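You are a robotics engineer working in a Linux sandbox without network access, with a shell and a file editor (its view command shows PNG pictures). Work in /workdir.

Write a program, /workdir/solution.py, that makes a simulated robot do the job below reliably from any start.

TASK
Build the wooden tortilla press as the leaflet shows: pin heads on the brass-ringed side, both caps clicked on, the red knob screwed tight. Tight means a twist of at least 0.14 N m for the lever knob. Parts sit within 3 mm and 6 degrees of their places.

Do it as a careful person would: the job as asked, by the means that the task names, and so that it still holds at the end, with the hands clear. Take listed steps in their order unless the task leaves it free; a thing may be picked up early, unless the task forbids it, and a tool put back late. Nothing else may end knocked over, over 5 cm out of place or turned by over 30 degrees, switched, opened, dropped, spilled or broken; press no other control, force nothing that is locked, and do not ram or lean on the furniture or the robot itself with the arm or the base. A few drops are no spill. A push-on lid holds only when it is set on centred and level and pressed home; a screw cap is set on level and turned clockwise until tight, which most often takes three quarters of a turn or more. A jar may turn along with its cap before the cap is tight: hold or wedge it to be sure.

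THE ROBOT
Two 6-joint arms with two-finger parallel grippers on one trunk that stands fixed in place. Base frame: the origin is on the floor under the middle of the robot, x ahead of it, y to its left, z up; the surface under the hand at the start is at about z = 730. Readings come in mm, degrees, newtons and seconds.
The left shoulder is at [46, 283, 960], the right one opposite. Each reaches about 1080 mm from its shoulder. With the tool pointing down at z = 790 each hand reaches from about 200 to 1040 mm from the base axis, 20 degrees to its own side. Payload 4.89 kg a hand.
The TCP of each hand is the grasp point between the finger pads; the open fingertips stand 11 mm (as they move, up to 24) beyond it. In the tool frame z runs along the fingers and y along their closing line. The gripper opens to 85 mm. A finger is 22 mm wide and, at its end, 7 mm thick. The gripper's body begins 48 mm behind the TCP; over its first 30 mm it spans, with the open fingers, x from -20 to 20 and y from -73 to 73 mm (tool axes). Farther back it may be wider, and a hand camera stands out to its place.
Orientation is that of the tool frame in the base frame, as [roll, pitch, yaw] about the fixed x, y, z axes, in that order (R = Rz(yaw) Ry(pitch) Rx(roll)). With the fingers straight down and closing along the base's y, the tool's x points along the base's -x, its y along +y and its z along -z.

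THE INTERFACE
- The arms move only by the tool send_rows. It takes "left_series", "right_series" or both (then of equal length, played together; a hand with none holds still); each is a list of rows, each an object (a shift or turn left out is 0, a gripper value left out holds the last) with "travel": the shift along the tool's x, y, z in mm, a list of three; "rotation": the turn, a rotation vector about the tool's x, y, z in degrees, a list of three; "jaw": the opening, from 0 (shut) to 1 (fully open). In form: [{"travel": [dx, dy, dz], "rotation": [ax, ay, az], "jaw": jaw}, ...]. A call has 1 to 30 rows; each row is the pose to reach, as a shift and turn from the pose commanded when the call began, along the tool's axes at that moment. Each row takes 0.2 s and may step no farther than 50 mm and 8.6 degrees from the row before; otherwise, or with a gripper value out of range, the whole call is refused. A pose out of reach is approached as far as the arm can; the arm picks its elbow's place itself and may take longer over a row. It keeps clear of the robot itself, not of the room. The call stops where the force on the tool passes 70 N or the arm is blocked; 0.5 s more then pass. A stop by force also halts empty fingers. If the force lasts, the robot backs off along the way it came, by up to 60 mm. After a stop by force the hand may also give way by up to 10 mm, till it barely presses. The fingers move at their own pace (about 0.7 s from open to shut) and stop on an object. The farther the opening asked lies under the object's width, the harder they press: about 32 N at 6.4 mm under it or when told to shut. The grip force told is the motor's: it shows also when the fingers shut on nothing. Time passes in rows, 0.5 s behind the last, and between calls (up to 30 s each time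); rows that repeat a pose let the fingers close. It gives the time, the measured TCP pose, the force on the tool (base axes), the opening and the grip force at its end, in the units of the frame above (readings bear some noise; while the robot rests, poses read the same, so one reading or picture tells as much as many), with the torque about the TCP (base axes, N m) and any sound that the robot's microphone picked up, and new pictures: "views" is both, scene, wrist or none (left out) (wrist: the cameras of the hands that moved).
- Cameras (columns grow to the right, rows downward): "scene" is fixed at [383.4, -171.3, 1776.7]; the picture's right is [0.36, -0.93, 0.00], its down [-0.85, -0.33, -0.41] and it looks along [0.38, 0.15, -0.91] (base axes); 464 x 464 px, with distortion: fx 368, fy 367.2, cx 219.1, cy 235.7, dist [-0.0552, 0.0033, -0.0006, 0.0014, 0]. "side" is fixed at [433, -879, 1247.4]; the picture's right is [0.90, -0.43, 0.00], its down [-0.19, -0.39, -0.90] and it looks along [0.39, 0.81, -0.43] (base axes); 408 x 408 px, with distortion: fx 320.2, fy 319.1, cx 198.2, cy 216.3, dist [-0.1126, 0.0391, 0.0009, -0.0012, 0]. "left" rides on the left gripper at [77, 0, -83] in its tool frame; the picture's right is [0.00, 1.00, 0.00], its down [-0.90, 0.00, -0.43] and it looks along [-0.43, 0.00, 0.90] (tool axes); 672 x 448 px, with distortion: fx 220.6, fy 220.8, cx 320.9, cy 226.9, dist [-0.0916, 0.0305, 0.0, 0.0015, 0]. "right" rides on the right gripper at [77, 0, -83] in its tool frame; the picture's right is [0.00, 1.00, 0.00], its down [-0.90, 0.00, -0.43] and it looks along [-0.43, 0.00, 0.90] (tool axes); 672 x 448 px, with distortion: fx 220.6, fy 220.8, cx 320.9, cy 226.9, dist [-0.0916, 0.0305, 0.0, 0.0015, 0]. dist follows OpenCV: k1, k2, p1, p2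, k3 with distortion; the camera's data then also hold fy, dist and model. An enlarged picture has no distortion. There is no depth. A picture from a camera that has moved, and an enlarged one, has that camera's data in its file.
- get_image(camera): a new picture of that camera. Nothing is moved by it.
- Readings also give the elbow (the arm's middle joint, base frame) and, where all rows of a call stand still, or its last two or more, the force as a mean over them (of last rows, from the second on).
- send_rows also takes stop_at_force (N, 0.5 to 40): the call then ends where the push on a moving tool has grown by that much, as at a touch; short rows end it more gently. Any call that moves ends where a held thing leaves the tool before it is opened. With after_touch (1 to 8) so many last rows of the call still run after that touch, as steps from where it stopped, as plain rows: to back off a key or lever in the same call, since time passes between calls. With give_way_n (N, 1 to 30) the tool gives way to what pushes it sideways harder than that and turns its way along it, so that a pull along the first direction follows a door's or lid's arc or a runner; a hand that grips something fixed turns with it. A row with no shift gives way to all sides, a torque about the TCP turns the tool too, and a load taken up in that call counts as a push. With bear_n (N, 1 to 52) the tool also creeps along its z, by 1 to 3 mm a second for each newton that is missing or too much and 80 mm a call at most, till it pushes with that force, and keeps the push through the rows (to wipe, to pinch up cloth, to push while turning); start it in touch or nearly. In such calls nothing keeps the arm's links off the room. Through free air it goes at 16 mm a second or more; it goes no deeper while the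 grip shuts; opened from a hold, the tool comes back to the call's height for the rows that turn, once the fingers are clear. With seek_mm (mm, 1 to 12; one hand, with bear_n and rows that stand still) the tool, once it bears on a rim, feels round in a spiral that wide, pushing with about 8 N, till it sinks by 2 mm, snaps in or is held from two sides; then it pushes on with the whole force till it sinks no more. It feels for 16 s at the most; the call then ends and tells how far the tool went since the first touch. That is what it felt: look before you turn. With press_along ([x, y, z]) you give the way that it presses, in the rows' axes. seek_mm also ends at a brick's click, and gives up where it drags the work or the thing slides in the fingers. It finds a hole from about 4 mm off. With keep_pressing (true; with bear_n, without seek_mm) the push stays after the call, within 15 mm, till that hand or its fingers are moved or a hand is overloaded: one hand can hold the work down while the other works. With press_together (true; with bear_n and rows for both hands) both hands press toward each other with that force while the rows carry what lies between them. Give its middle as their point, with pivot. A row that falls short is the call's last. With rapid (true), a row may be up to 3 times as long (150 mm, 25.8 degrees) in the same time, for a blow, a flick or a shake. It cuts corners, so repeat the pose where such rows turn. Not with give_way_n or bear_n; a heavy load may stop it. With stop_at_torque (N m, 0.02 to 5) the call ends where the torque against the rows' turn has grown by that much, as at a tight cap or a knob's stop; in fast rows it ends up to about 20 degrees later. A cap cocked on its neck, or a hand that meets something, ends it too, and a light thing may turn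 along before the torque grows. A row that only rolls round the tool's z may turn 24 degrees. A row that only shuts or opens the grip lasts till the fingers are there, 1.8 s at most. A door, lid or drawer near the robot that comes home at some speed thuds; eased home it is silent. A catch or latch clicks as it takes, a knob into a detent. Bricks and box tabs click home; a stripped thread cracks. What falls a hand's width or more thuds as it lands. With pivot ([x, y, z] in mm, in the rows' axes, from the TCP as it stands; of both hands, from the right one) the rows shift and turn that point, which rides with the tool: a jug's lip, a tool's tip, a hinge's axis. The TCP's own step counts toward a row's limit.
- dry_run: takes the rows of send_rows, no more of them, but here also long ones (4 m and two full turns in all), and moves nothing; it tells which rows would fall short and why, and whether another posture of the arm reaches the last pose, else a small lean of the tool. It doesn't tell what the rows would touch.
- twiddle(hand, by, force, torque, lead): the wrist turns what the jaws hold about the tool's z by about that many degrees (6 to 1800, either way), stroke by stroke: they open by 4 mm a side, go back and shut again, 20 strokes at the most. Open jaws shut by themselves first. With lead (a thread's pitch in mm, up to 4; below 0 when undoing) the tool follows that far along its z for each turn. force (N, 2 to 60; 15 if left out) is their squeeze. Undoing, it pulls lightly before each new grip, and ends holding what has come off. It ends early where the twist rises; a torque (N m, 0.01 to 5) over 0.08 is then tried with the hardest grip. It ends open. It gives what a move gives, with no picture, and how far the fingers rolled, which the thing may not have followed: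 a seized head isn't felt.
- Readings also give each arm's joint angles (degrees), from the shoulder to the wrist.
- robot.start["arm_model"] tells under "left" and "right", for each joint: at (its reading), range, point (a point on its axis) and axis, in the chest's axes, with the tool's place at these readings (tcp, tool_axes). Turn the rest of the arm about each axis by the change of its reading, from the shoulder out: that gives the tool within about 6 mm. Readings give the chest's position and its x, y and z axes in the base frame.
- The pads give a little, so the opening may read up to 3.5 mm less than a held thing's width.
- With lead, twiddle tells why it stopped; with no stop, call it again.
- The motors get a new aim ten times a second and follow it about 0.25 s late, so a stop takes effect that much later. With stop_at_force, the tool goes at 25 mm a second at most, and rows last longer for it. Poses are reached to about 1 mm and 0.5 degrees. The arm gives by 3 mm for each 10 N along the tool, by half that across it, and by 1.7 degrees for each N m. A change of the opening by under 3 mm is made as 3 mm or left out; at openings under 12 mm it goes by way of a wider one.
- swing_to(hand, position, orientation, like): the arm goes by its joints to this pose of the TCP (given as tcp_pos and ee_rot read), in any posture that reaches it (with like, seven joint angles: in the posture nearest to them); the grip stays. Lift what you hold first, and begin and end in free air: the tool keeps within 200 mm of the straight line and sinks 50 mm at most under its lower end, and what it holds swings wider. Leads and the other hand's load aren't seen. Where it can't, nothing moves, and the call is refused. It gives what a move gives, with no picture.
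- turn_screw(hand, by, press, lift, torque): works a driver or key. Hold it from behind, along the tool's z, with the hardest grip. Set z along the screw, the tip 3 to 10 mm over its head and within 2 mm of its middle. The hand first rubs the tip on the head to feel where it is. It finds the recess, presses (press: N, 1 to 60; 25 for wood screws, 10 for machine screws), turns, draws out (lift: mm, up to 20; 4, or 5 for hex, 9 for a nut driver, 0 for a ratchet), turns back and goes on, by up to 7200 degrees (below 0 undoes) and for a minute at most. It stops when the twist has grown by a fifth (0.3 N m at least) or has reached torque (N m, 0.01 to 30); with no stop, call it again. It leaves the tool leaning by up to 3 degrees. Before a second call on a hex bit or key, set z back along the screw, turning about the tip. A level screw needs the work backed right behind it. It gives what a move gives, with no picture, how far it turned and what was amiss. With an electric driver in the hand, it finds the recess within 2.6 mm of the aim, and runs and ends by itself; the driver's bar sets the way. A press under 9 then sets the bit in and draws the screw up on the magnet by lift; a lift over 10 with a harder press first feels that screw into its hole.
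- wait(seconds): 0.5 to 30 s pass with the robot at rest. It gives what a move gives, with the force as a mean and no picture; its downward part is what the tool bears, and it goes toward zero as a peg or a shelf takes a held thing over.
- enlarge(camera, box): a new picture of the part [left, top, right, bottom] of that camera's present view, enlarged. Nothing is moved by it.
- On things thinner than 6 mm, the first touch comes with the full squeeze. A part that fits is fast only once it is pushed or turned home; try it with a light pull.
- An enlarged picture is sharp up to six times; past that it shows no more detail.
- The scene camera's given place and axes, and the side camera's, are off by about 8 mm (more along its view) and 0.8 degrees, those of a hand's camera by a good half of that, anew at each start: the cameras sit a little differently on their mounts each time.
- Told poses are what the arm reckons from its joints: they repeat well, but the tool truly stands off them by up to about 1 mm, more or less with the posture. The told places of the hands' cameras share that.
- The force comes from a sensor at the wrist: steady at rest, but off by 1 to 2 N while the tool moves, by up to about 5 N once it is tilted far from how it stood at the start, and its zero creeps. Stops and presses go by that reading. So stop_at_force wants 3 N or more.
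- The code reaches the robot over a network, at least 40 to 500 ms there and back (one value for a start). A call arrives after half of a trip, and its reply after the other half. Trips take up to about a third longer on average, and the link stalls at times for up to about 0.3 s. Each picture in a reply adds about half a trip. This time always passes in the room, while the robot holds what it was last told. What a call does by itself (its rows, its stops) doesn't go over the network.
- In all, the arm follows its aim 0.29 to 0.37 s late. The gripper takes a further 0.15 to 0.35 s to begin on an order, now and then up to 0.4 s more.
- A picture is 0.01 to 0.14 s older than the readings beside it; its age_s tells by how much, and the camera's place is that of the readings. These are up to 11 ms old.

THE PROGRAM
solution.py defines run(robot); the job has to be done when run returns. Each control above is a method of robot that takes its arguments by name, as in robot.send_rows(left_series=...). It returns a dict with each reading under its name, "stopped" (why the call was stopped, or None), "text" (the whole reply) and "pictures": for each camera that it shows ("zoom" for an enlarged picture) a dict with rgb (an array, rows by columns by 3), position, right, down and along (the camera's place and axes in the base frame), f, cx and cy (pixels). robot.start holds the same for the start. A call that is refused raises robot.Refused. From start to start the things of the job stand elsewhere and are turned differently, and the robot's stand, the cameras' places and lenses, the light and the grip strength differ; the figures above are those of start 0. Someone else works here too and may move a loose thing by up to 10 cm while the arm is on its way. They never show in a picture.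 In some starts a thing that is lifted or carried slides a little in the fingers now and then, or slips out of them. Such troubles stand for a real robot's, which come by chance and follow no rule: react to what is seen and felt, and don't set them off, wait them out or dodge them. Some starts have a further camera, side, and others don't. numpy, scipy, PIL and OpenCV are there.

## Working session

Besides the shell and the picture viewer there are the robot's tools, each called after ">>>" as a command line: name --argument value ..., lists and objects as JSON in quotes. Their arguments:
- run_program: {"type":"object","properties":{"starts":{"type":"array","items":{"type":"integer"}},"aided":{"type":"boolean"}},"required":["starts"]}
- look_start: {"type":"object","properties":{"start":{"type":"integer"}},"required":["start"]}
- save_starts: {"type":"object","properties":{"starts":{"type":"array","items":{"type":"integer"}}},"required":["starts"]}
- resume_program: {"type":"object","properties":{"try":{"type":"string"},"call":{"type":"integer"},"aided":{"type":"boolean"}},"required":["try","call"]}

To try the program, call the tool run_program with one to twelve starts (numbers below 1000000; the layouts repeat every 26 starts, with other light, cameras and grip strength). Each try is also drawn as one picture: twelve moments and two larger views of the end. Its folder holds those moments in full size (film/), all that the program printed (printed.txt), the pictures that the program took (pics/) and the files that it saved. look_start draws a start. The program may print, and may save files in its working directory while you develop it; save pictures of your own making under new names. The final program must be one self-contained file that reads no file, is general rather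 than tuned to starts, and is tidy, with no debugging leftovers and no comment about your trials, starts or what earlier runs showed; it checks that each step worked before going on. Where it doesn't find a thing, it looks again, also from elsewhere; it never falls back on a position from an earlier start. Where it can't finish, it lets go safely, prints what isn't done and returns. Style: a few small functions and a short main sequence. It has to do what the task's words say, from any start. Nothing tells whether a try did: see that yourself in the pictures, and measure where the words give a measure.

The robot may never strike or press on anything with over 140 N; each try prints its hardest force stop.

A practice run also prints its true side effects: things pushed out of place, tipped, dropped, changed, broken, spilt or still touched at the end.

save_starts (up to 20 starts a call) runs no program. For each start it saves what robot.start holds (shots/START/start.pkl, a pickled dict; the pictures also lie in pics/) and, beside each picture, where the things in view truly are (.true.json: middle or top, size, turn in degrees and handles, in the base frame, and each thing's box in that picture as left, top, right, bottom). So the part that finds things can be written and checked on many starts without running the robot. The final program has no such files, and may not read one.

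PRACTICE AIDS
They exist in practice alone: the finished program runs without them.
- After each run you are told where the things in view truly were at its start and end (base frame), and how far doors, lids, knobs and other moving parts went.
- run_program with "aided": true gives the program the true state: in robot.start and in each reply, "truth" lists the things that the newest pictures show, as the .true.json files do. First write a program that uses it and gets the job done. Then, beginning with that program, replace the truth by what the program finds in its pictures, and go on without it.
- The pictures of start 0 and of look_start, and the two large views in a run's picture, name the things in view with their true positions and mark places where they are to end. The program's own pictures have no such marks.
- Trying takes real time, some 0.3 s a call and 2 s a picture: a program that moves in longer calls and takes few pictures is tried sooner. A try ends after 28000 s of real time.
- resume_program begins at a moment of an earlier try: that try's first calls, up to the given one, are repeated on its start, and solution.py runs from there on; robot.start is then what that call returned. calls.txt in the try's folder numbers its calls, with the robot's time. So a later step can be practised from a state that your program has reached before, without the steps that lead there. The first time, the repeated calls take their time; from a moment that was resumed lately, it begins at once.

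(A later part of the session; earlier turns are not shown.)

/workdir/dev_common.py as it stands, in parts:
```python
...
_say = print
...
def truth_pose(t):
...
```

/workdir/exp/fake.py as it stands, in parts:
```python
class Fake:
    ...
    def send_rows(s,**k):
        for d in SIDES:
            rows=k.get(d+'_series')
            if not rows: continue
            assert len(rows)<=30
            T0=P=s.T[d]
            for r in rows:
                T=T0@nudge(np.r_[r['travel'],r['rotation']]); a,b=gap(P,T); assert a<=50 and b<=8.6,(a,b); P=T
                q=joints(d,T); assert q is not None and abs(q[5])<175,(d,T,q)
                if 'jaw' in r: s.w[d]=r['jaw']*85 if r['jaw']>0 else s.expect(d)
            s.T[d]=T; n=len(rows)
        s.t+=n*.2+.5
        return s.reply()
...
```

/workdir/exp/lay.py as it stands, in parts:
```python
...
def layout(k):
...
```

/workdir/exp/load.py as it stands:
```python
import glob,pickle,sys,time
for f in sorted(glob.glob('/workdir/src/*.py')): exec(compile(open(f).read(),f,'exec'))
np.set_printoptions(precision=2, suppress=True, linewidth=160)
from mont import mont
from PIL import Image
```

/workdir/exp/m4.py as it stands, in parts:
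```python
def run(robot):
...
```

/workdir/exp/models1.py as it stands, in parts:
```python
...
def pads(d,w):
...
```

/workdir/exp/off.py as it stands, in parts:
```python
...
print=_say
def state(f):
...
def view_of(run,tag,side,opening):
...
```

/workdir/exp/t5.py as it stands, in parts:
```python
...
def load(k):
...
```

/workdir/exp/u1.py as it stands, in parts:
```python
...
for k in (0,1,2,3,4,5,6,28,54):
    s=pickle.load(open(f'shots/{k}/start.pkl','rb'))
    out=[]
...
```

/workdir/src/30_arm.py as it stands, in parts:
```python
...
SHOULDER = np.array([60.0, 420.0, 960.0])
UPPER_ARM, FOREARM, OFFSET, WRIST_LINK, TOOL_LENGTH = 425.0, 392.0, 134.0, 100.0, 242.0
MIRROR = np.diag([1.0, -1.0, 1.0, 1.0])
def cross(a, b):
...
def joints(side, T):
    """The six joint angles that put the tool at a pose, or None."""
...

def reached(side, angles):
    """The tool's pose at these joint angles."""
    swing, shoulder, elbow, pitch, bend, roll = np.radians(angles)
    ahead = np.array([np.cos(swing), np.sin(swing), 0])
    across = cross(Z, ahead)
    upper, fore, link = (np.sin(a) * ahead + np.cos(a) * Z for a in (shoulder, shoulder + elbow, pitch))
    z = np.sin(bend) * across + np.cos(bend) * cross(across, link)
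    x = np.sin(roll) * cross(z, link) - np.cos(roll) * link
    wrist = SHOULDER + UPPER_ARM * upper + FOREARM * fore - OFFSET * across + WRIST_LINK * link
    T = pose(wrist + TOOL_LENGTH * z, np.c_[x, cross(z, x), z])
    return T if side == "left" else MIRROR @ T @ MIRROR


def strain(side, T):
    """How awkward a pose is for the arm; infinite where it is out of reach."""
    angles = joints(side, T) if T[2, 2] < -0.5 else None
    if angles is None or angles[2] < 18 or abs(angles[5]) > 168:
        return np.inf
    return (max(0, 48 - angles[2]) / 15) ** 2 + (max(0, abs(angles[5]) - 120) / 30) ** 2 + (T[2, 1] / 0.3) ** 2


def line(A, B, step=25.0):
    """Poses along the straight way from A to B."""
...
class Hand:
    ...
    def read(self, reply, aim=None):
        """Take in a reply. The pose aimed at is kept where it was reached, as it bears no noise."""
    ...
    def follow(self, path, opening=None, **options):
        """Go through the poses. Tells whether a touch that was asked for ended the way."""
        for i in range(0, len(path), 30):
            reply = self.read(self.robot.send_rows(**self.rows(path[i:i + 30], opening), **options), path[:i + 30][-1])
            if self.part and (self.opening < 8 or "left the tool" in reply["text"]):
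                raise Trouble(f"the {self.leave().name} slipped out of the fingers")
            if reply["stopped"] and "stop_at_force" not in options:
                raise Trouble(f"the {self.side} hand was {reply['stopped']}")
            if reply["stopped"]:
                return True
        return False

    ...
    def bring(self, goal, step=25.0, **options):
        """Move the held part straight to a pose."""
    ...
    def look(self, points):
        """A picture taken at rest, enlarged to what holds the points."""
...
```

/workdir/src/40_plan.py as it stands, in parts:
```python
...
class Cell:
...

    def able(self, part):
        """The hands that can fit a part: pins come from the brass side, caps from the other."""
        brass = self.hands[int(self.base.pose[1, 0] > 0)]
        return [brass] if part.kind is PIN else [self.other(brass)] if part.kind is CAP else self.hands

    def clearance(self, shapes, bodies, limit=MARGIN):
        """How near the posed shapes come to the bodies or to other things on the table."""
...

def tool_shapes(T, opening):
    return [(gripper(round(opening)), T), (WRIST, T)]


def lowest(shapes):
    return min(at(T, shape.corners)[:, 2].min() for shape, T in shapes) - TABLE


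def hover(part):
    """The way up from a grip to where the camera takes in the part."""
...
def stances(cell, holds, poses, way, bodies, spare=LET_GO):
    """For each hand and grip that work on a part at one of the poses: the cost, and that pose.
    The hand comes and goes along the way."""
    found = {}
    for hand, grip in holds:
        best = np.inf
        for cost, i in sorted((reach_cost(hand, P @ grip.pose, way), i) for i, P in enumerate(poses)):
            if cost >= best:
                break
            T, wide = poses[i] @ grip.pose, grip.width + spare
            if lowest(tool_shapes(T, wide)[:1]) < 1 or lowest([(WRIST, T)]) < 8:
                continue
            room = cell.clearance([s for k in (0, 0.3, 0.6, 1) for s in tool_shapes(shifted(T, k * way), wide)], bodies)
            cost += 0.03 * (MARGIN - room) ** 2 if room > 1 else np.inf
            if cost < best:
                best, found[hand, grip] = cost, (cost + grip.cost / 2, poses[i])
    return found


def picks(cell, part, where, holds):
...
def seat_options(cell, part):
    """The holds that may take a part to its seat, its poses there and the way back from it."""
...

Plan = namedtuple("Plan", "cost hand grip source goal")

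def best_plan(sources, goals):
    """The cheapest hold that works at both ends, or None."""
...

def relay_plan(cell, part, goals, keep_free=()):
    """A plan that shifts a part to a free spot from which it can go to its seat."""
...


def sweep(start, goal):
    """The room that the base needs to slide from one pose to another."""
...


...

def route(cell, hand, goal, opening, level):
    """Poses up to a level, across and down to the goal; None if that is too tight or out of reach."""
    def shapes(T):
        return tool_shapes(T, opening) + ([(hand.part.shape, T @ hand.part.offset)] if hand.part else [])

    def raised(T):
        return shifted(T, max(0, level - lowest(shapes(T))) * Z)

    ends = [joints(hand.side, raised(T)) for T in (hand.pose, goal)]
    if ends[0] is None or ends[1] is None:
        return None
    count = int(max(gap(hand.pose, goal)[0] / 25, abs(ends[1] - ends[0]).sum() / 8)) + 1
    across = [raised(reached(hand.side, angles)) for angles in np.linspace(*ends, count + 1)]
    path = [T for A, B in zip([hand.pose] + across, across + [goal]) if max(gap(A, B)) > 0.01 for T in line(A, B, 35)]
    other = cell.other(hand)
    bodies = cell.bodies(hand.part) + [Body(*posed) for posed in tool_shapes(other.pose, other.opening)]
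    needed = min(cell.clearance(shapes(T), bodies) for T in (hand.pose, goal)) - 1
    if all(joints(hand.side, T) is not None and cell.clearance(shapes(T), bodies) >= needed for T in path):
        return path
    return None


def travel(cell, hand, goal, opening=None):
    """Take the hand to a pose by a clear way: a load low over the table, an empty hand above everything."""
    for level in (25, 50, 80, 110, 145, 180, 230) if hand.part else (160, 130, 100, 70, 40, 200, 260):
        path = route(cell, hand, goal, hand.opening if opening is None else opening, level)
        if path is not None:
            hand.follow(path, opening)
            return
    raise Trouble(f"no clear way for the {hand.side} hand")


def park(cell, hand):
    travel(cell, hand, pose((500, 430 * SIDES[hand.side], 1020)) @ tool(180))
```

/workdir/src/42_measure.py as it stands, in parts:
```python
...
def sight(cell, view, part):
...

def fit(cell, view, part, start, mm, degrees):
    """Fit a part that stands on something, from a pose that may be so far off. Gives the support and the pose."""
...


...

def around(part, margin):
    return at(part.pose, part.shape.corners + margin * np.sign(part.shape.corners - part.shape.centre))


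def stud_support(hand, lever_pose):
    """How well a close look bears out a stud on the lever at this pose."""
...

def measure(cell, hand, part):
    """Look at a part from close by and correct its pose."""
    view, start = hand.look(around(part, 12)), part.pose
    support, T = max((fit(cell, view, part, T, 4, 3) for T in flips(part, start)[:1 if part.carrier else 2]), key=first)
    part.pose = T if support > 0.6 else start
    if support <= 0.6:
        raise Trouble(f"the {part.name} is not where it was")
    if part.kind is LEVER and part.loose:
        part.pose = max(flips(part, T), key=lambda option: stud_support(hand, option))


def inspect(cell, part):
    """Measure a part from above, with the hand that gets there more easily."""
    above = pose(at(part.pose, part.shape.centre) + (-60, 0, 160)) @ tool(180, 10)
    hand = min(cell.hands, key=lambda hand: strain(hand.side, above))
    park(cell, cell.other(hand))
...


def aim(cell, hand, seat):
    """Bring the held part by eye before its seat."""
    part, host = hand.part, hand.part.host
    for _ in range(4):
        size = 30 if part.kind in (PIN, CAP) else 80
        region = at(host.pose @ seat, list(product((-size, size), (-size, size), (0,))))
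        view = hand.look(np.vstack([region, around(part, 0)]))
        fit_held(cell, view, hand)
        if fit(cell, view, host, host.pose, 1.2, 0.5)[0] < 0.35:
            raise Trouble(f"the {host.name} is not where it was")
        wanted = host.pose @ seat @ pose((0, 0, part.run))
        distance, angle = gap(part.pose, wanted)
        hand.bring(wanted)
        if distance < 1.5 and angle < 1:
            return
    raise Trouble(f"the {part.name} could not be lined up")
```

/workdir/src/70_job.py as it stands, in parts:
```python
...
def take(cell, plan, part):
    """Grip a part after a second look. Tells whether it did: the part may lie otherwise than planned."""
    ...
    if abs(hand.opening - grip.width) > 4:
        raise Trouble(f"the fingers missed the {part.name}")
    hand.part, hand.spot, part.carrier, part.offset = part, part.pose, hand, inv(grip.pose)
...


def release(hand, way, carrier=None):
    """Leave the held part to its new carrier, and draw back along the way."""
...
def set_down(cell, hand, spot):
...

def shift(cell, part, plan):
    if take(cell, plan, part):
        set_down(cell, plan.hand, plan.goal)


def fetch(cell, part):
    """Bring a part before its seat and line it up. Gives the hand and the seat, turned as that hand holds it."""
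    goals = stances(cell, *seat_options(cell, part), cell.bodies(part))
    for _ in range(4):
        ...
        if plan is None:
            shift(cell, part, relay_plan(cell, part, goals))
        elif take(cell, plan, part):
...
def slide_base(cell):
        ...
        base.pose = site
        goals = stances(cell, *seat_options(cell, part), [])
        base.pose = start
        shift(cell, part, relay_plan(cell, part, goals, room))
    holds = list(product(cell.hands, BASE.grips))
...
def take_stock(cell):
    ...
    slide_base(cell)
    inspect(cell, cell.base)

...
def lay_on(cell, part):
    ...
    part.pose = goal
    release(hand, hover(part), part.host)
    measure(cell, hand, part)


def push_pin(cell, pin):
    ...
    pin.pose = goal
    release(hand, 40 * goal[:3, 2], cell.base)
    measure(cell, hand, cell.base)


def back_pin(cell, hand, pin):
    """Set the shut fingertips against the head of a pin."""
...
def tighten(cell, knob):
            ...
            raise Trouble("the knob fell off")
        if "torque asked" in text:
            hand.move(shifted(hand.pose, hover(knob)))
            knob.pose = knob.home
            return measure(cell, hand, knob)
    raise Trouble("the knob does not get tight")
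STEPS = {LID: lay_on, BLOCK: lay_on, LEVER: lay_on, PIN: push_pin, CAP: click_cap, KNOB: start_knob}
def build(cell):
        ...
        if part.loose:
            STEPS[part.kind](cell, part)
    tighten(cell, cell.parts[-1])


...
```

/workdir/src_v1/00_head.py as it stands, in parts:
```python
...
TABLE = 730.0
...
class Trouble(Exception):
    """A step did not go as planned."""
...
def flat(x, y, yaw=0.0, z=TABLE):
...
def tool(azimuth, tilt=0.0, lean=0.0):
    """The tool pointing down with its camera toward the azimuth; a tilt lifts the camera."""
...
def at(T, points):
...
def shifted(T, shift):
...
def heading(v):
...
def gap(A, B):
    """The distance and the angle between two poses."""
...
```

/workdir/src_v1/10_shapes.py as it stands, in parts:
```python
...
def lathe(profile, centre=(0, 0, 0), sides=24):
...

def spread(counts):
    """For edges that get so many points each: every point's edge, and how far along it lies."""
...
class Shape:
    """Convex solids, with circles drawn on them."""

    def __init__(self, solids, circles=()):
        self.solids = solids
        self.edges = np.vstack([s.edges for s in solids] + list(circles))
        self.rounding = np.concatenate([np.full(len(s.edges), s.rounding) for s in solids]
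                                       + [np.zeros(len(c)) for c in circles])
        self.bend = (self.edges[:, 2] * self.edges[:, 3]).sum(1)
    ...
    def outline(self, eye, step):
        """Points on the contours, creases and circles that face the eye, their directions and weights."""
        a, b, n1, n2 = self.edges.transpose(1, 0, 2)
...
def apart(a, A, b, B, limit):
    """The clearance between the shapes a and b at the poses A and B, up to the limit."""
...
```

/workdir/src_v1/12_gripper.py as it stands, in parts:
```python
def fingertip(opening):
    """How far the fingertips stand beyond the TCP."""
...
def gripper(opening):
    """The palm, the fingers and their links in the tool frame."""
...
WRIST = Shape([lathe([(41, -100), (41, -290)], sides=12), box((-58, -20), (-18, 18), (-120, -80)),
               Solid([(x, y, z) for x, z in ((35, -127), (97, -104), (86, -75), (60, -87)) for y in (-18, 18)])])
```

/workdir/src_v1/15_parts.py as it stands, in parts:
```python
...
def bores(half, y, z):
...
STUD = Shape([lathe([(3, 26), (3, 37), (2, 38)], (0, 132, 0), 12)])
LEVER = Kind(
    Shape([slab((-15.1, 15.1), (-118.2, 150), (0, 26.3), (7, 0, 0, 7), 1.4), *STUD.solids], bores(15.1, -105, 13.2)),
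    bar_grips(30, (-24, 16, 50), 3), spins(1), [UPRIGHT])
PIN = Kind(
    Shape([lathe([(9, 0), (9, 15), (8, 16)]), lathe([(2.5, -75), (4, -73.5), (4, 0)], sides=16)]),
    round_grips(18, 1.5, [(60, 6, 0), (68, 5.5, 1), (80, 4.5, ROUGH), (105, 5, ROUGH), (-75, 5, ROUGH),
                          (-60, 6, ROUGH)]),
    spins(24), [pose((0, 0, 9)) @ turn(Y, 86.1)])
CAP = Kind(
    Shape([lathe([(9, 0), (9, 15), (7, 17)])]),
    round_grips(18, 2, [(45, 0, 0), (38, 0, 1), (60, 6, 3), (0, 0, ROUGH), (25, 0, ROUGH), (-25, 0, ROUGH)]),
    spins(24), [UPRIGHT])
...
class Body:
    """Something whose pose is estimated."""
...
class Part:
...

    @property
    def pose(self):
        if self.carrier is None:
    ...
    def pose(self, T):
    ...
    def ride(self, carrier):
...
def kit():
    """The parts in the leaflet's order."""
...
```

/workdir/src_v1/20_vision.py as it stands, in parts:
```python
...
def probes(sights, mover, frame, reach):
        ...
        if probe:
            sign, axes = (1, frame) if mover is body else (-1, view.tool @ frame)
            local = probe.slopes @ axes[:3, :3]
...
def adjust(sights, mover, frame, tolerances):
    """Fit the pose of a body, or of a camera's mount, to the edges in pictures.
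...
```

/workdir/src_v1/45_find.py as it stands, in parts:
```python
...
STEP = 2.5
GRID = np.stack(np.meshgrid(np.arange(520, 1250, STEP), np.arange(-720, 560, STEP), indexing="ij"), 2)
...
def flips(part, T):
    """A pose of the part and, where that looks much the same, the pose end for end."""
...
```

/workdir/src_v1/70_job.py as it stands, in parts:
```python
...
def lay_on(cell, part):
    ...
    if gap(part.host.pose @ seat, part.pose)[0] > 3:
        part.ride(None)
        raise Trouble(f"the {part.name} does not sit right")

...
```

View /workdir/v/a.png

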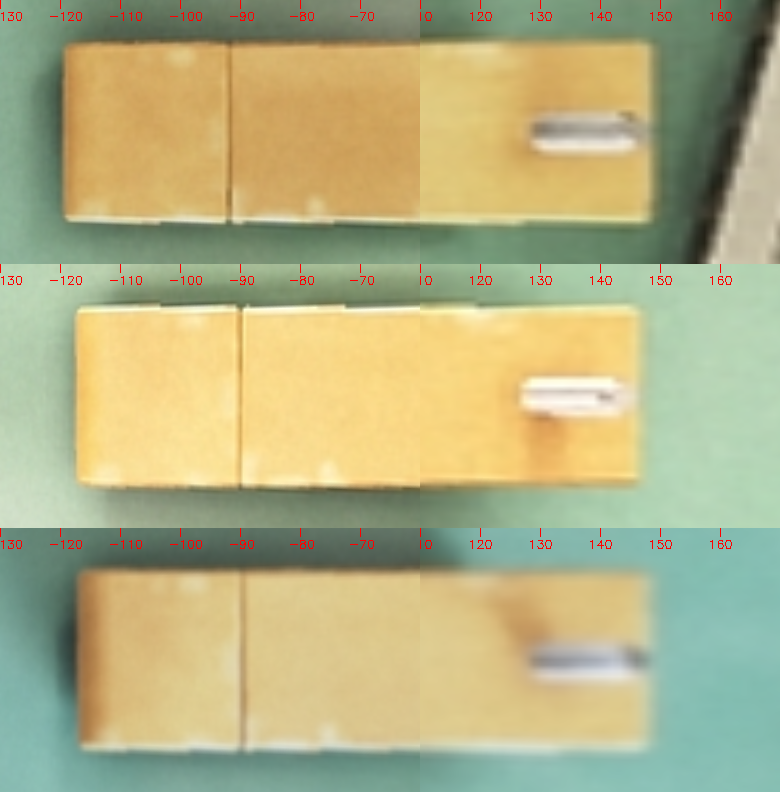

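```bash
cd /workdir && python - <<'P'
def sub(f,*pairs):
    s=open(f).read()
    for a,b in zip(pairs[::2],pairs[1::2]):
        assert s.count(a)==1,(f,a,s.count(a)); s=s.replace(a,b)
    open(f,'w').write(s)
def cut(f,a,b,new):
    s=open(f).read(); i=s.index(a); j=s.index(b,i) if b else len(s); open(f,'w').write(s[:i]+new+s[j:])
open('exp/ed.py','w').write('''def sub(f,*pairs):
    s=open(f).read()
    for a,b in zip(pairs[::2],pairs[1::2]):
        assert s.count(a)==1,(f,a,s.count(a)); s=s.replace(a,b)
    open(f,'w').write(s)
def cut(f,a,b,new):
    s=open(f).read(); i=s.index(a); j=s.index(b,i) if b else len(s); open(f,'w').write(s[:i]+new+s[j:])
''')
# shapes
sub('src/10_shapes.py','"""Convex solids, with circles drawn on them."""','"""Convex solids, with marks drawn on them."""',
 'def __init__(self, solids, circles=()):','def __init__(self, solids, marks=()):','+ list(circles))','+ list(marks))',
 '[np.zeros(len(c)) for c in circles]','[np.zeros(len(mark)) for mark in marks]','creases and circles that','creases and marks that',
 'def spread(counts):','''def seam(y, z):
    """The edge of a joint line across the top of a bar."""
    return np.array([[(-13, y, z), (13, y, z), Z, Z]])


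def spread(counts):''')
s=open('src/12_gripper.py').read().rstrip('\n')
open('src/12_gripper.py','w').write(s+'''
HOUSING = Shape([lathe([(45, -58), (45, 134)], sides=12)])
TUBE = Shape([lathe([(45, 0), (50, 330)], sides=12)])
''')
sub('src/15_parts.py','''(7, 0, 0, 7), 1.4), *STUD.solids], bores(15.1, -105, 13.2)),''','''(7, 0, 0, 7), 1.4), *STUD.solids],
          [*bores(15.1, -105, 13.2), seam(-90.5, 26)]),''',
'''    @property
    def loose(self):''','''    def rides_on(self, part):
        return self.carrier is part or isinstance(self.carrier, Part) and self.carrier.rides_on(part)

    @property
    def loose(self):''')
sub('src/20_vision.py','(1, frame) if mover is body else (-1, view.tool @ frame)','(-1, view.tool @ frame) if mover is view.mount else (1, frame)')
cut('src/30_arm.py','def reached(','def strain(','''def links(side, angles):
    """The poses of the forearm, of the wrist's two housings and of the tool at these joint angles."""
    swing, shoulder, elbow, pitch, bend, roll = np.radians(angles)
    ahead = np.array([np.cos(swing), np.sin(swing), 0])
    across = cross(Z, ahead)
    upper, fore, link = (np.sin(a) * ahead + np.cos(a) * Z for a in (shoulder, shoulder + elbow, pitch))
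    axis = np.sin(bend) * across + np.cos(bend) * cross(across, link)
    end = SHOULDER + UPPER_ARM * upper + FOREARM * fore
    knee = end - OFFSET * across
    frames = [(end, across, -fore), (end, fore, -across), (knee, across, link),
              (knee + WRIST_LINK * link + TOOL_LENGTH * axis, np.sin(roll) * cross(axis, link) - np.cos(roll) * link, axis)]
    poses = [pose(point, np.array([x, cross(z, x), z]).T) for point, x, z in frames]
    return poses if side == "left" else [MIRROR @ T @ MIRROR for T in poses]


def arm_shapes(side, T, opening):
    """The posed shapes of the gripper and, where the pose is in reach, of the arm behind it."""
    angles = joints(side, T)
    arm = [] if angles is None else zip((TUBE, HOUSING, HOUSING), links(side, angles))
    return [(gripper(round(opening)), T), (WRIST, T), *arm]


''')
sub('src/30_arm.py','''            if reply["stopped"] and "stop_at_force" not in options:
                raise Trouble(f"the {self.side} hand was {reply['stopped']}")
            if reply["stopped"]:
                return True
''','''            if reply["stopped"] and "stop_at_force" in options:
                return True
            if reply["stopped"] or gap(self.pose, aim)[0] > 6:
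                raise Trouble(f"the {self.side} hand was held up on its way")
''','''            reply = self.read(self.robot.send_rows(**self.rows(path[i:i + 30], opening), **options), path[:i + 30][-1])
''','''            aim = path[:i + 30][-1]
            reply = self.read(self.robot.send_rows(**self.rows(path[i:i + 30], opening), **options), aim)
''')
f='src/40_plan.py'
cut(f,'def tool_shapes','def lowest','')
sub(f,'''            if lowest(tool_shapes(T, wide)[:1]) < 1 or lowest([(WRIST, T)]) < 8:
                continue
            room = cell.clearance([s for k in (0, 0.3, 0.6, 1) for s in tool_shapes(shifted(T, k * way), wide)], bodies)
''','''            shapes = [s for k in (0, 0.3, 0.6, 1) for s in arm_shapes(hand.side, shifted(T, k * way), wide)]
            if lowest(shapes[:1]) < 1 or lowest(shapes[1:5]) < 8:
                continue
            room = cell.clearance(shapes, bodies)
''')
cut(f,'def relay_plan','def sweep','''def free_spots(cell, part, keep_free):
    """Poses on the table where a part has room, the nearest first, each with its cost."""
    spots = [(rank, flat(x, y, yaw) @ rest) for x in np.arange(cell.edge + 50, 1000, 40) for y in range(-520, 441, 40)
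             for rank, rest in enumerate(part.kind.rests)
             for yaw in range(0, 360, 360 if len(part.kind.spins) > 2 and rest[2, 2] ** 2 > 0.99 else 30)]
    for rank, spot in sorted(spots, key=lambda item: np.linalg.norm(item[1][:2, 3] - part.pose[:2, 3])):
        corners = at(spot, part.shape.corners)
        if cell.holds(corners - (20, 0, 0)):
            room = cell.clearance([(part.shape, spot)], [*cell.bodies(part), *keep_free], 40)
            if room > 15:
                yield spot, rank + 0.005 * (40 - room) ** 2 + gap(spot, part.pose)[0] / 100


def relay_plan(cell, part, goals, keep_free=()):
    """A plan that shifts a part to a spot from which it can go to its seat, or else to a handier one; or None."""
    sources = picks(cell, part, part.pose, product(cell.hands, part.kind.grips))
    sources = dict(sorted(sources.items(), key=lambda item: item[1][0])[:12])
    plans, leading_on = [], 0
    for spot, cost in free_spots(cell, part, keep_free) if sources else ():
        plan = best_plan(sources, picks(cell, part, spot, sources))
        if plan:
            onward = best_plan(picks(cell, part, spot, goals), goals)
            leading_on += onward is not None
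            cost += onward.cost if onward else 100 + 5 * cost + gap(spot, cell.base.pose)[0] / 10
            plans.append(plan._replace(cost=plan.cost + cost))
        if leading_on > 25:
            break
    return min(plans, key=lambda plan: plan.cost, default=None)


''')
sub(f,'''    def able(self, part):''','''    def holds(self, points):
        """Whether all the points lie over the table's top."""
        rows, columns = ((points[:, :2] - GRID[0, 0]) / STEP).astype(int).clip(0, np.subtract(self.top.shape, 1)).T
        return self.top[rows, columns].all()

    def able(self, part):''')
cut(f,'def route(','def park(','''def route(cell, hand, goal, opening, level):
    """Poses up to a level, across and down to the goal, and by how much that way is tighter than its ends."""
    def shapes(T):
        return arm_shapes(hand.side, T, opening) + ([(hand.part.shape, T @ hand.part.offset)] if hand.part else [])

    def raised(T):
        return shifted(T, max(0, level - lowest(shapes(T))) * Z)

    ends = [joints(hand.side, raised(T)) for T in (hand.pose, goal)]
    if ends[0] is None or ends[1] is None:
        return np.inf, None
    count = int(max(gap(hand.pose, goal)[0] / 25, abs(ends[1] - ends[0]).sum() / 8)) + 1
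    across = [raised(links(hand.side, angles)[-1]) for angles in np.linspace(*ends, count + 1)]
    path = [T for A, B in zip([hand.pose] + across, across + [goal]) if max(gap(A, B)) > 0.01 for T in line(A, B, 35)]
    if any(joints(hand.side, T) is None for T in path):
        return np.inf, None
    other = cell.other(hand)
    bodies = cell.bodies(hand.part) + [Body(*posed) for posed in arm_shapes(other.side, other.pose, other.opening)]
    rooms = [cell.clearance(shapes(T), bodies) for T in [hand.pose, *path]]
    loss = min(rooms[0], rooms[-1]) - min(rooms)
    return loss if loss < 1 or min(rooms) > 4 else np.inf, path


def travel(cell, hand, goal, opening=None):
    """Take the hand to a pose by a clear way: a load low over the table, an empty hand above everything."""
    best = (np.inf, None)
    for level in (25, 50, 80, 110, 145, 180, 230) if hand.part else (160, 130, 100, 70, 40, 200, 260):
        if best[0] >= 1:
            best = min(best, route(cell, hand, goal, hand.opening if opening is None else opening, level), key=first)
    if best[0] == np.inf:
        raise Trouble(f"no clear way for the {hand.side} hand")
    hand.follow(best[1], opening)


''')
f='src/42_measure.py'
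cut(f,'def fit(cell','def around','''def load(cell, part):
    """A part and all that rides on it."""
    return [body for body in cell.bodies() if body is part or body.rides_on(part)]


def fit(cell, view, part, start, mm, degrees):
    """Fit a part with its load, from a pose that may be so far off. Gives the support and the pose.
    The base's height is left free, to take up the arm's own error."""
    part.pose = shifted(start, (TABLE - start[2, 3]) * Z) if part is cell.base else start
    tolerances = mm, mm, 1.5 if part is cell.base else 0.5, 0.05, 0.05, degrees
    sights = [sight(cell, view, body) for body in load(cell, part)]
    return adjust(sights, part, pose(at(part.pose, part.shape.centre)), tolerances), part.pose


def fit_held(cell, view, hand):
    """Fit the part between the pads. It counts as having slid only where that suits the picture better."""
    part, start = hand.part, hand.part.pose
    frame, fits = hand.pose @ pose((0, 0, fingertip(hand.opening) - 11)), []
    for mm, degrees, doubt in ((0.5, 0.3, 0.0), (3, 3, 0.1 if part.kind is PIN else 0.02)):
        part.pose = start
        support = adjust([sight(cell, view, part)], part, frame, (mm, 0.3, mm, 0.5, degrees, 0.5))
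        fits.append((support - doubt, part.pose))
    part.pose = max(fits, key=first)[1]


''')
cut(f,'def measure(','def inspect(','''def measure(cell, hand, part):
    """Look at a part from close by and correct its pose; a fitted one is measured with the whole press."""
    view = hand.look(around(part, 12 if part.carrier is None else 40))
    part = part if part.carrier is None else cell.base
    start = part.pose
    starts = flips(part, start) if part.kind is PIN or load(cell, part) == [cell.base] else [start]
    support, T = max((fit(cell, view, part, option, 4, 3) for option in starts), key=first)
    part.pose = T if support > 0.6 else start
    if support <= 0.6:
        raise Trouble(f"the {part.name} is not where it was")
    if part.kind is LEVER and stud_support(hand, T) < stud_support(hand, flips(part, T)[1]):
        fit(cell, view, part, flips(part, T)[1], 2, 0.5)


''')
cut(f,'def aim(',None,'''def aim(cell, hand, seat):
    """Bring the held part by eye before its seat."""
    part, host, base = hand.part, hand.part.host, cell.base
    for _ in range(4):
        size = 30 if part.kind in (PIN, CAP) else 80
        region = at(host.pose @ seat, list(product((-size, size), (-size, size), (0,))))
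        view = hand.look(np.vstack([region, around(part, 0)]))
        fit_held(cell, view, hand)
        if fit(cell, view, base, base.pose, 1.5, 0.5)[0] < 0.4:
            raise Trouble("the base is not where it was")
        if host is not base:
            fit(cell, view, host, host.pose, 0.7, 0.2)
        wanted = host.pose @ seat @ pose((0, 0, part.run))
        distance, angle = gap(part.pose, wanted)
        hand.bring(wanted)
        if distance < 1.5 and angle < 1:
            break
''')
f='src/70_job.py'
sub(f,'''        raise Trouble(f"the fingers missed the {part.name}")''','''        part.ride(None)
        raise Trouble(f"the fingers missed the {part.name}")''',
'''def shift(cell, part, plan):
    if take(cell, plan, part):
        set_down(cell, plan.hand, plan.goal)
''','''def shift(cell, part, goals, keep_free=()):
    """Move a part to a better spot; where it cannot be gripped, move its nearest neighbour away instead."""
    plan = relay_plan(cell, part, goals, keep_free)
    for other in sorted((p for p in cell.parts if p.loose and p is not part),
                        key=lambda p: apart(p.shape, p.pose, part.shape, part.pose, 200))[:2]:
        if plan is None:
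            part, plan = other, relay_plan(cell, other, seats(cell, other, []), [*keep_free, Body(other.shape, other.pose)])
    if plan is None:
        raise Trouble("a part is out of reach")
    if take(cell, plan, part):
        set_down(cell, plan.hand, plan.goal)
''','goals = stances(cell, *seat_options(cell, part), cell.bodies(part))','goals = seats(cell, part, cell.bodies(part))',
'shift(cell, part, relay_plan(cell, part, goals))','shift(cell, part, goals)','goals = stances(cell, *seat_options(cell, part), [])','goals = seats(cell, part, [])',
'shift(cell, part, relay_plan(cell, part, goals, room))','shift(cell, part, goals, room)',
'''    release(hand, 40 * goal[:3, 2], cell.base)
    measure(cell, hand, cell.base)


def back_pin''','''    release(hand, 40 * goal[:3, 2], cell.base)


def back_pin''',
'''    release(hand, 40 * goal[:3, 2], cell.base)
    measure(cell, hand, cell.base)
''','''    release(hand, 40 * goal[:3, 2], cell.base)
''','''    release(hand, hover(part), part.host)
    measure(cell, hand, part)
''','''    release(hand, hover(part), part.host)
''','''            STEPS[part.kind](cell, part)
''','''            STEPS[part.kind](cell, part)
            inspect(cell)
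''','inspect(cell, cell.base)','inspect(cell)','''            return measure(cell, hand, knob)''','''            return inspect(cell)''')
sub('src/40_plan.py','''Plan = namedtuple''','''def seats(cell, part, bodies):
    return stances(cell, *seat_options(cell, part), bodies)


Plan = namedtuple''')
cut('src/42_measure.py','def inspect(','def aim(','''def inspect(cell):
    """Measure the press from above, with the hand that is at it."""
    above = pose(at(cell.base.pose, cell.base.shape.centre) + (-60, 0, 180)) @ tool(180, 10)
    hand = min(cell.hands, key=lambda hand: strain(hand.side, above) + gap(hand.pose, above)[0] / 100)
    park(cell, cell.other(hand))
    travel(cell, hand, above, 85)
    measure(cell, hand, cell.base)


''')
P
cat > exp/u2.py <<'P'
exec(open('/workdir/exp/off.py').read())
cell=state('runs/018_start0/state114.pkl'); cap=cell.parts[3]; print(cap.pose[:3,3],cell.base.pose[:3,3])
R=tool(-107,45)
for az in (-100,-107,-115):
  for z in (757,771,785,800):
    T=pose((735.6,113.1,z))@tool(az,45); print(az,z,[round(float(cell.clearance([s],cell.bodies(cap),60)),1) for s in arm_shapes('right',T,30)],end=' | ')
  print()
P
python exp/u2.py
```

```text
[743.81 104.34 729.99] [713.94 -47.5  730.04]
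-100 757 [11.5, 21.2] | -100 771 [22.3, 44.9] | -100 785 [33.1, 40.1] | -100 800 [44.6, 60.0] | 
-107 757 [10.9, 29.3] | -107 771 [20.9, 34.9] | -107 785 [31.6, 60.0] | -107 800 [43.1, 60.0] | 
-115 757 [11.2, 40.7] | -115 771 [21.5, 60.0] | -115 785 [32.0, 60.0] | -115 800 [43.7, 60.0] | 
```

```bash
cd /workdir && sed -i 's/(-100,-107,-115)/(-55,-60,-65)/' exp/u2.py && cat >> exp/u2.py <<'P'
T=pose((735.6,113.1,771))@tool(-60,45); print(joints('right',T),[L[:3,3] for L in links('right',joints('right',T))])
P
python exp/u2.py
```

```text
[743.81 104.34 729.99] [713.94 -47.5  730.04]
-55 757 [19.0, 28.3, 60.0, 47.4, 60.0] | -55 771 [28.9, 41.2, 60.0, 60.0, 60.0] | -55 785 [38.8, 39.3, 60.0, 60.0, 60.0] | -55 800 [40.3, 60.0, 60.0, 60.0, 60.0] | 
-60 757 [18.6, 21.2, 60.0, 60.0, 60.0] | -60 771 [28.5, 28.6, 60.0, 60.0, 60.0] | -60 785 [36.0, 38.0, 60.0, 60.0, 60.0] | -60 800 [36.3, 60.0, 60.0, 60.0, 60.0] | 
-65 757 [18.1, 19.7, 60.0, 60.0, 60.0] | -65 771 [28.0, 29.6, 60.0, 60.0, 60.0] | -65 785 [36.8, 39.5, 60.0, 60.0, 60.0] | -65 800 [31.9, 60.0, 60.0, 60.0, 60.0] | 
[-40.56  76.6   27.92 100.38  44.04 -75.24] [array([662.43,  95.53, 960.14]), array([662.43,  95.53, 960.14]), array([575.31, 197.34, 960.14]), array([735.6, 113.1, 771. ])]
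```

```bash
cd /workdir && cat > exp/u2.py <<'P'
exec(open('/workdir/exp/off.py').read())
cell=state('runs/018_start0/state114.pkl'); cap=cell.parts[3]
v=view_of('018_start0','o011','right',34); T=v.tool; print(T[:3,3],T[:3,2],heading(T[:3,0]),joints('right',T))
for z in (757,771,785,800):
    G=pose((735.6,113.1,z),T[:3,:3]); print(z,[round(float(cell.clearance([s],cell.bodies(cap),60)),1) for s in arm_shapes('right',G,30)])
print([L[:3,3] for L in links('right',joints('right',G))])
P
python exp/u2.py; grep -E "^(11[89]|12[0-9]) " runs/018_start0/calls.txt | tr '\n' ';'; ls runs/018_start0/film
```

```text
[736.42 108.78 801.76] [ 0.61 -0.35 -0.71] -30.380765283000702 [ -39.76   62.49   60.97   70.78   41.41 -117.37]
757 [17.9, 43.6, 15.6, 0.1, 60.0]
771 [27.7, 60.0, 22.9, 13.8, 60.0]
785 [32.0, 60.0, 30.9, 27.3, 60.0]
800 [35.4, 60.0, 42.1, 41.6, 60.0]
[array([601.08,  34.51, 938.84]), array([601.08,  34.51, 938.84]), array([514.9 , 137.11, 938.84]), array([735.6, 113.1, 800. ])]
118 232.8 s send_rows;119 233.9 s wait;120 234.0 s enlarge;121 235.0 s send_rows;122 237.7 s send_rows;123 239.8 s send_rows;124 242.4 s send_rows;125 243.5 s send_rows;126 244.6 s send_rows;127 246.8 s send_rows;128 247.9 s send_rows;129 254.8 s send_rows;00_0s.png
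01_23s.png
02_73s.png
03_102s.png
04_137s.png
05_176s.png
06_233s.png
07_299s.png
08_374s.png
09_464s.png
10_584s.png
11_765s.png
```

```bash
cd /workdir && sed -i 's/TUBE = Shape(\[lathe(\[(45, 0), (50, 330)\], sides=12)\])/TUBE = Shape([lathe([(35, -62), (62, -30), (62, 330)], sides=12)])/' src/12_gripper.py && python exp/u2.py && cat > exp/t2.py <<'P'
# offline planner fuzz: python exp/t2.py seed n statefile...
exec(open('/workdir/exp/off.py').read())
from lay import layout
def adjust(*a): return 1.
def flips(part,T): return [T,T]
def chart_clutter(*a): pass
def print(*a): log.append('!'+str(a[0]))
_take=take
def take(cell,plan,part):
    R.expect=lambda d:plan.grip.width if plan.hand.side==d else 0
    log.append(f"{part.name.replace('lever ','').replace('lid ','')}:{plan.hand.side[0]}{plan.cost:.0f}")
    if part.name==victim[0]:
        victim[0]=None; P=part.pose
        for _ in range(200):
            a=rng.uniform(0,6.3); T=shifted(P,rng.uniform(50,100)*np.array([np.cos(a),np.sin(a),0]))
            if cell.holds(at(T,part.shape.corners)-(10,0,0)) and cell.clearance([(part.shape,T)],cell.bodies(part))>=8 and np.hypot(*T[:2,3])<1050: part.pose=T; log.append(f'moved{T[:2,3].round()}'); break
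        return False
    r=_take(cell,plan,part); R.expect=lambda d:0; return r
def survey(cell,wanted):
    if cell.edge: raise SystemError('resurvey')
    cell.edge,cell.top,cell.clutter=TABLES[k]
    for t in layout(k):
        kd,T=truth_pose(t)
        p=next((p for p in cell.parts if p.kind is kd and p.pose is None),None)
        if p and not any(q.kind is kd and q.pose is not None and gap(q.pose,T)[0]<15 for q in cell.parts): p.pose=T
_bs=building_site
def building_site(cell):
    T=_bs(cell); log.append(f"site{T[:2,3].round()}{gap(T,cell.base.pose)[1]:.0f}"); return T
_push=push_in
def push_in(*a): _push(*a); return True
Fake.twiddle=lambda s,**k: dict(s.reply(),text='torque asked')
TABLES=pickle.load(open('exp/tables.pkl','rb'))
seed=int(sys.argv[1])
for k in map(int,sys.argv[2:]):
    rng=np.random.default_rng(seed*100+k); victim=[rng.choice([p.name for p in kit()[1:]]+['lid','lever']) if seed else None]
    R=Fake(pickle.load(open(f'shots/{k}/start.pkl','rb'))); log=[]; t0=time.time()
    try: run(R)
    except SystemError as e: log.append('FAIL')
    except Trouble as e: log.append('FAIL '+str(e))
    _say(k,*log,f'sim {R.t:.0f} cpu {time.time()-t0:.0f}',flush=True)
P
cat exp/t8.py; ls runs/*/survey.pkl
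```

```text
[736.42 108.78 801.76] [ 0.61 -0.35 -0.71] -30.380765283000702 [ -39.76   62.49   60.97   70.78   41.41 -117.37]
757 [17.9, 43.6, -16.1, 0.1, 60.0]
771 [27.7, 60.0, -2.8, 13.8, 60.0]
785 [32.0, 60.0, 10.8, 27.3, 60.0]
800 [35.4, 60.0, 25.2, 41.6, 60.0]
[array([601.08,  34.51, 938.84]), array([601.08,  34.51, 938.84]), array([514.9 , 137.11, 938.84]), array([735.6, 113.1, 800. ])]
exec(open('/workdir/exp/load.py').read()); _a=adjust
exec(open('/workdir/dev_common.py').read()); adjust=_a
from lay import layout
print=_say
_c=candidates; _f=fit
def candidates(*a):
    global C; C=_c(*a); return C
def fit(*a):
    r=_f(*a); F.append(r[0]); return r
only=sys.argv[2].split(',') if len(sys.argv)>2 else None
for f in sorted(glob.glob(sys.argv[1])):
    k=int(f.split('start')[1].split('/')[0]); d=pickle.load(open(f,'rb')); t0=time.time()
    class R: start=pickle.load(open(f'shots/0/start.pkl','rb'))
    cell=Cell(R); V=[View(l,Body(None,m),85) for l,m in d['views'][:4]]
    maps=[(v,colours(v)) for v in V]; chart_table(cell,maps); print('start',k,'edge',cell.edge)
    tr=[truth_pose(t) for t in (d.get('truth') or layout(k%26))]
    for p in sorted(cell.parts,key=lambda p:list(LOOKS).index(p.kind)):
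        F=[]; locate(cell,p,maps); T=[T for kd,T in tr if kd is p.kind]
        err=lambda P:min(np.linalg.norm((at(t,p.shape.centre)-at(P,p.shape.centre))[:2]) for t in T)
        e=None if p.pose is None else min((np.linalg.norm(at(t,p.shape.centre)-at(p.pose,p.shape.centre)),min(gap(t,p.pose@s)[1] for s in p.kind.spins)) for t in T)
        bad=e is None or e[0]>7 or e[1]>20
        if bad or only and p.name in only: print('  ',p.name,e and np.round(e,0),'BAD' if bad else '',*[f"{s:.2f}{'' if err(P)<15 else 'x'}" for s,P in C],np.round(F,2))
    chart_clutter(cell,maps)
    im=np.full((*GRID.shape[:2],3),60,np.uint8); im[cell.top]=(0,110,0)
    ij=lambda P:np.clip(((P[:,:2]-GRID[0,0])/STEP).round().astype(int),0,np.array(im.shape[:2])-1).T
    for p in cell.bodies(): im[tuple(ij(at(p.pose,p.shape.skin)))]=(255,200,0)
    im[tuple(ij(cell.clutter))]=(0,255,255); im[tuple(ij(cell.clutter[cell.clutter[:,2]>800]))]=(255,0,0)
    Image.fromarray(im[::-1,::-1]).save(f'v/map{k}.png')
runs/008_start10/survey.pkl
runs/008_start11/survey.pkl
runs/008_start26/survey.pkl
runs/008_start27/survey.pkl
runs/008_start28/survey.pkl
runs/008_start29/survey.pkl
runs/008_start30/survey.pkl
runs/008_start31/survey.pkl
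runs/008_start32/survey.pkl
runs/008_start35/survey.pkl
runs/008_start7/survey.pkl
runs/008_start8/survey.pkl
```

```bash
cd /workdir && cat >> exp/t8.py <<'P'
    TABLES=globals().get('TABLES',{}); TABLES[k%26]=(cell.edge,cell.top,cell.clutter); pickle.dump(TABLES,open('exp/tables.pkl','wb'))
P
time python exp/t8.py 'runs/008_start*/survey.pkl' 2>&1 | tr '\n' ';'; echo; (timeout 550 python exp/t2.py 0 0 1 2 3 4 5 > v/f1.txt 2>&1 & timeout 550 python exp/t2.py 0 6 7 8 9 10 11 > v/f2.txt 2>&1; wait); cat v/f1.txt v/f2.txt
```

```text
start 10 edge 610.0;start 11 edge 610.0;start 26 edge 610.0;start 27 edge 657.5;start 28 edge 660.0;start 29 edge 610.0;start 30 edge 660.0;start 31 edge 612.5;start 32 edge 657.5;start 35 edge 612.5;start 7 edge 610.0;start 8 edge 610.0;
Traceback (most recent call last):
  File "/workdir/exp/t2.py", line 37, in <module>
    try: run(R)
         ~~~^^^
  File "/workdir/src/70_job.py", line 216, in run
    build(cell)
    ~~~~~^^^^^^
  File "/workdir/src/70_job.py", line 195, in build
    STEPS[part.kind](cell, part)
    ~~~~~~~~~~~~~~~~^^^^^^^^^^^^
  File "/workdir/src/70_job.py", line 163, in start_knob
    hand.roll(160, bear_n=6)
    ~~~~~~~~~^^^^^^^^^^^^^^^
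  File "/workdir/src/30_arm.py", line 118, in roll
    self.follow([self.pose @ turn(Z, a) for a in np.linspace(0, needed, 18)[1:]], **options)
    ~~~~~~~~~~~^^^^^^^^^^^^^^^^^^^^^^^^^^^^^^^^^^^^^^^^^^^^^^^^^^^^^^^^^^^^^^^^^^^^^^^^^^^^^
  File "/workdir/src/30_arm.py", line 99, in follow
    reply = self.read(self.robot.send_rows(**self.rows(path[i:i + 30], opening), **options), aim)
                      ~~~~~~~~~~~~~~~~~~~~^^^^^^^^^^^^^^^^^^^^^^^^^^^^^^^^^^^^^^^^^^^^^^^^^
  File "<string>", line 18, in send_rows
AssertionError: (np.float64(0.0), np.float64(18.823529411764714))
Traceback (most recent call last):
  File "/workdir/exp/t2.py", line 37, in <module>
    try: run(R)
         ~~~^^^
  File "/workdir/src/70_job.py", line 216, in run
    build(cell)
    ~~~~~^^^^^^
  File "/workdir/src/70_job.py", line 195, in build
    STEPS[part.kind](cell, part)
    ~~~~~~~~~~~~~~~~^^^^^^^^^^^^
  File "/workdir/src/70_job.py", line 163, in start_knob
    hand.roll(160, bear_n=6)
    ~~~~~~~~~^^^^^^^^^^^^^^^
  File "/workdir/src/30_arm.py", line 118, in roll
    self.follow([self.pose @ turn(Z, a) for a in np.linspace(0, needed, 18)[1:]], **options)
    ~~~~~~~~~~~^^^^^^^^^^^^^^^^^^^^^^^^^^^^^^^^^^^^^^^^^^^^^^^^^^^^^^^^^^^^^^^^^^^^^^^^^^^^^
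  File "/workdir/src/30_arm.py", line 99, in follow
    reply = self.read(self.robot.send_rows(**self.rows(path[i:i + 30], opening), **options), aim)
                      ~~~~~~~~~~~~~~~~~~~~^^^^^^^^^^^^^^^^^^^^^^^^^^^^^^^^^^^^^^^^^^^^^^^^^
  File "<string>", line 18, in send_rows
AssertionError: (np.float64(0.0), np.float64(18.823529411764703))
real	1m43.362s
user	2m3.047s
sys	0m2.871s
```

```bash
cd /workdir && sed -i 's/assert a<=50 and b<=8.6,(a,b)/assert a<=50 and b<=(8.6 if a>.01 else 24),(a,b)/' exp/fake.py && cat > fuzz.sh <<'P'
#!/bin/bash
export OMP_NUM_THREADS=1 OPENBLAS_NUM_THREADS=1
(timeout 560 python exp/t2.py $1 0 1 2 3 4 5 > v/f1.txt 2>&1 & timeout 560 python exp/t2.py $1 6 7 8 9 10 11 > v/f2.txt 2>&1; wait); cat v/f1.txt v/f2.txt | tail -${2:-30}
P
chmod +x fuzz.sh; ./fuzz.sh 0
```

```text
0 site[711. -42.]12 base:l0 lid:l1 pin:l3 cap:r4 block:r2 lever:r2 pin:l3 cap:r3 knob:r1 knob:r3 sim 393 cpu 13
1 site[764. -73.]24 base:r0 lid:l2 pin:l6 cap:r3 block:r2 lever:r12 lever:r3 pin:l3 cap:r3 knob:r3 knob:r7 sim 436 cpu 17
2 site[813. -83.]12 base:l0 lid:l2 pin:r8 cap:r6 cap:l3 block:r2 lever:r4 lever:r3 pin:l3 pin:r3 cap:r8 cap:l4 knob:r0 knob:l0 sim 572 cpu 71
3 site[ 726. -176.]0 base:r0 lid:l2 pin:l3 cap:r3 block:r4 lever:r4 pin:l3 cap:r3 knob:r1 knob:r1 sim 416 cpu 7
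4 site[826. -52.]0 lid:l15 lid:l1 pin:l3 pin:r3 cap:l4 block:r3 lever:r19 lever:r3 pin:l3 pin:r3 cap:r8 cap:l6 knob:r0 knob:l0 sim 577 cpu 58
5 site[ 723. -140.]12 block:l2 base:r0 lid:l1 pin:l3 cap:r5 block:r2 lever:r2 pin:l3 cap:r3 knob:r1 knob:r2 sim 434 cpu 19
6 site[ 821. -168.]12 base:r0 lid:l6 lid:l2 pin:r3 cap:l6 block:r2 lever:r3 pin:l4 pin:r4 cap:l4 knob:r6 knob:r0 knob:r0 sim 518 cpu 19
7 site[ 715. -135.]0 base:r0 lid:l1 pin:l4 cap:r3 block:r2 lever:r2 pin:l3 cap:r3 knob:r6 knob:r1 knob:r1 sim 417 cpu 18
8 site[ 714. -109.]12 base:r0 lid:l1 pin:l3 cap:r7 block:r2 lever:r2 pin:l3 cap:r3 knob:r2 knob:r4 sim 433 cpu 12
9 site[ 710. -102.]24 cap:r1 base:r0 lid:l3 lid:l1 pin:l4 cap:r4 block:r2 lever:r3 pin:l3 cap:r3 knob:r0 knob:r0 sim 474 cpu 32
10 site[ 716. -196.]12 base:r0 lid:l4 pin:l3 cap:r3 block:r2 lever:r2 pin:l3 cap:r3 knob:r0 knob:r0 sim 423 cpu 8
11 site[723. -86.]24 cap:r0 knob:l2 base:r0 lid:l1 pin:l4 cap:r3 block:r2 lever:r2 pin:l3 cap:r3 knob:r1 knob:r2 sim 477 cpu 39
```

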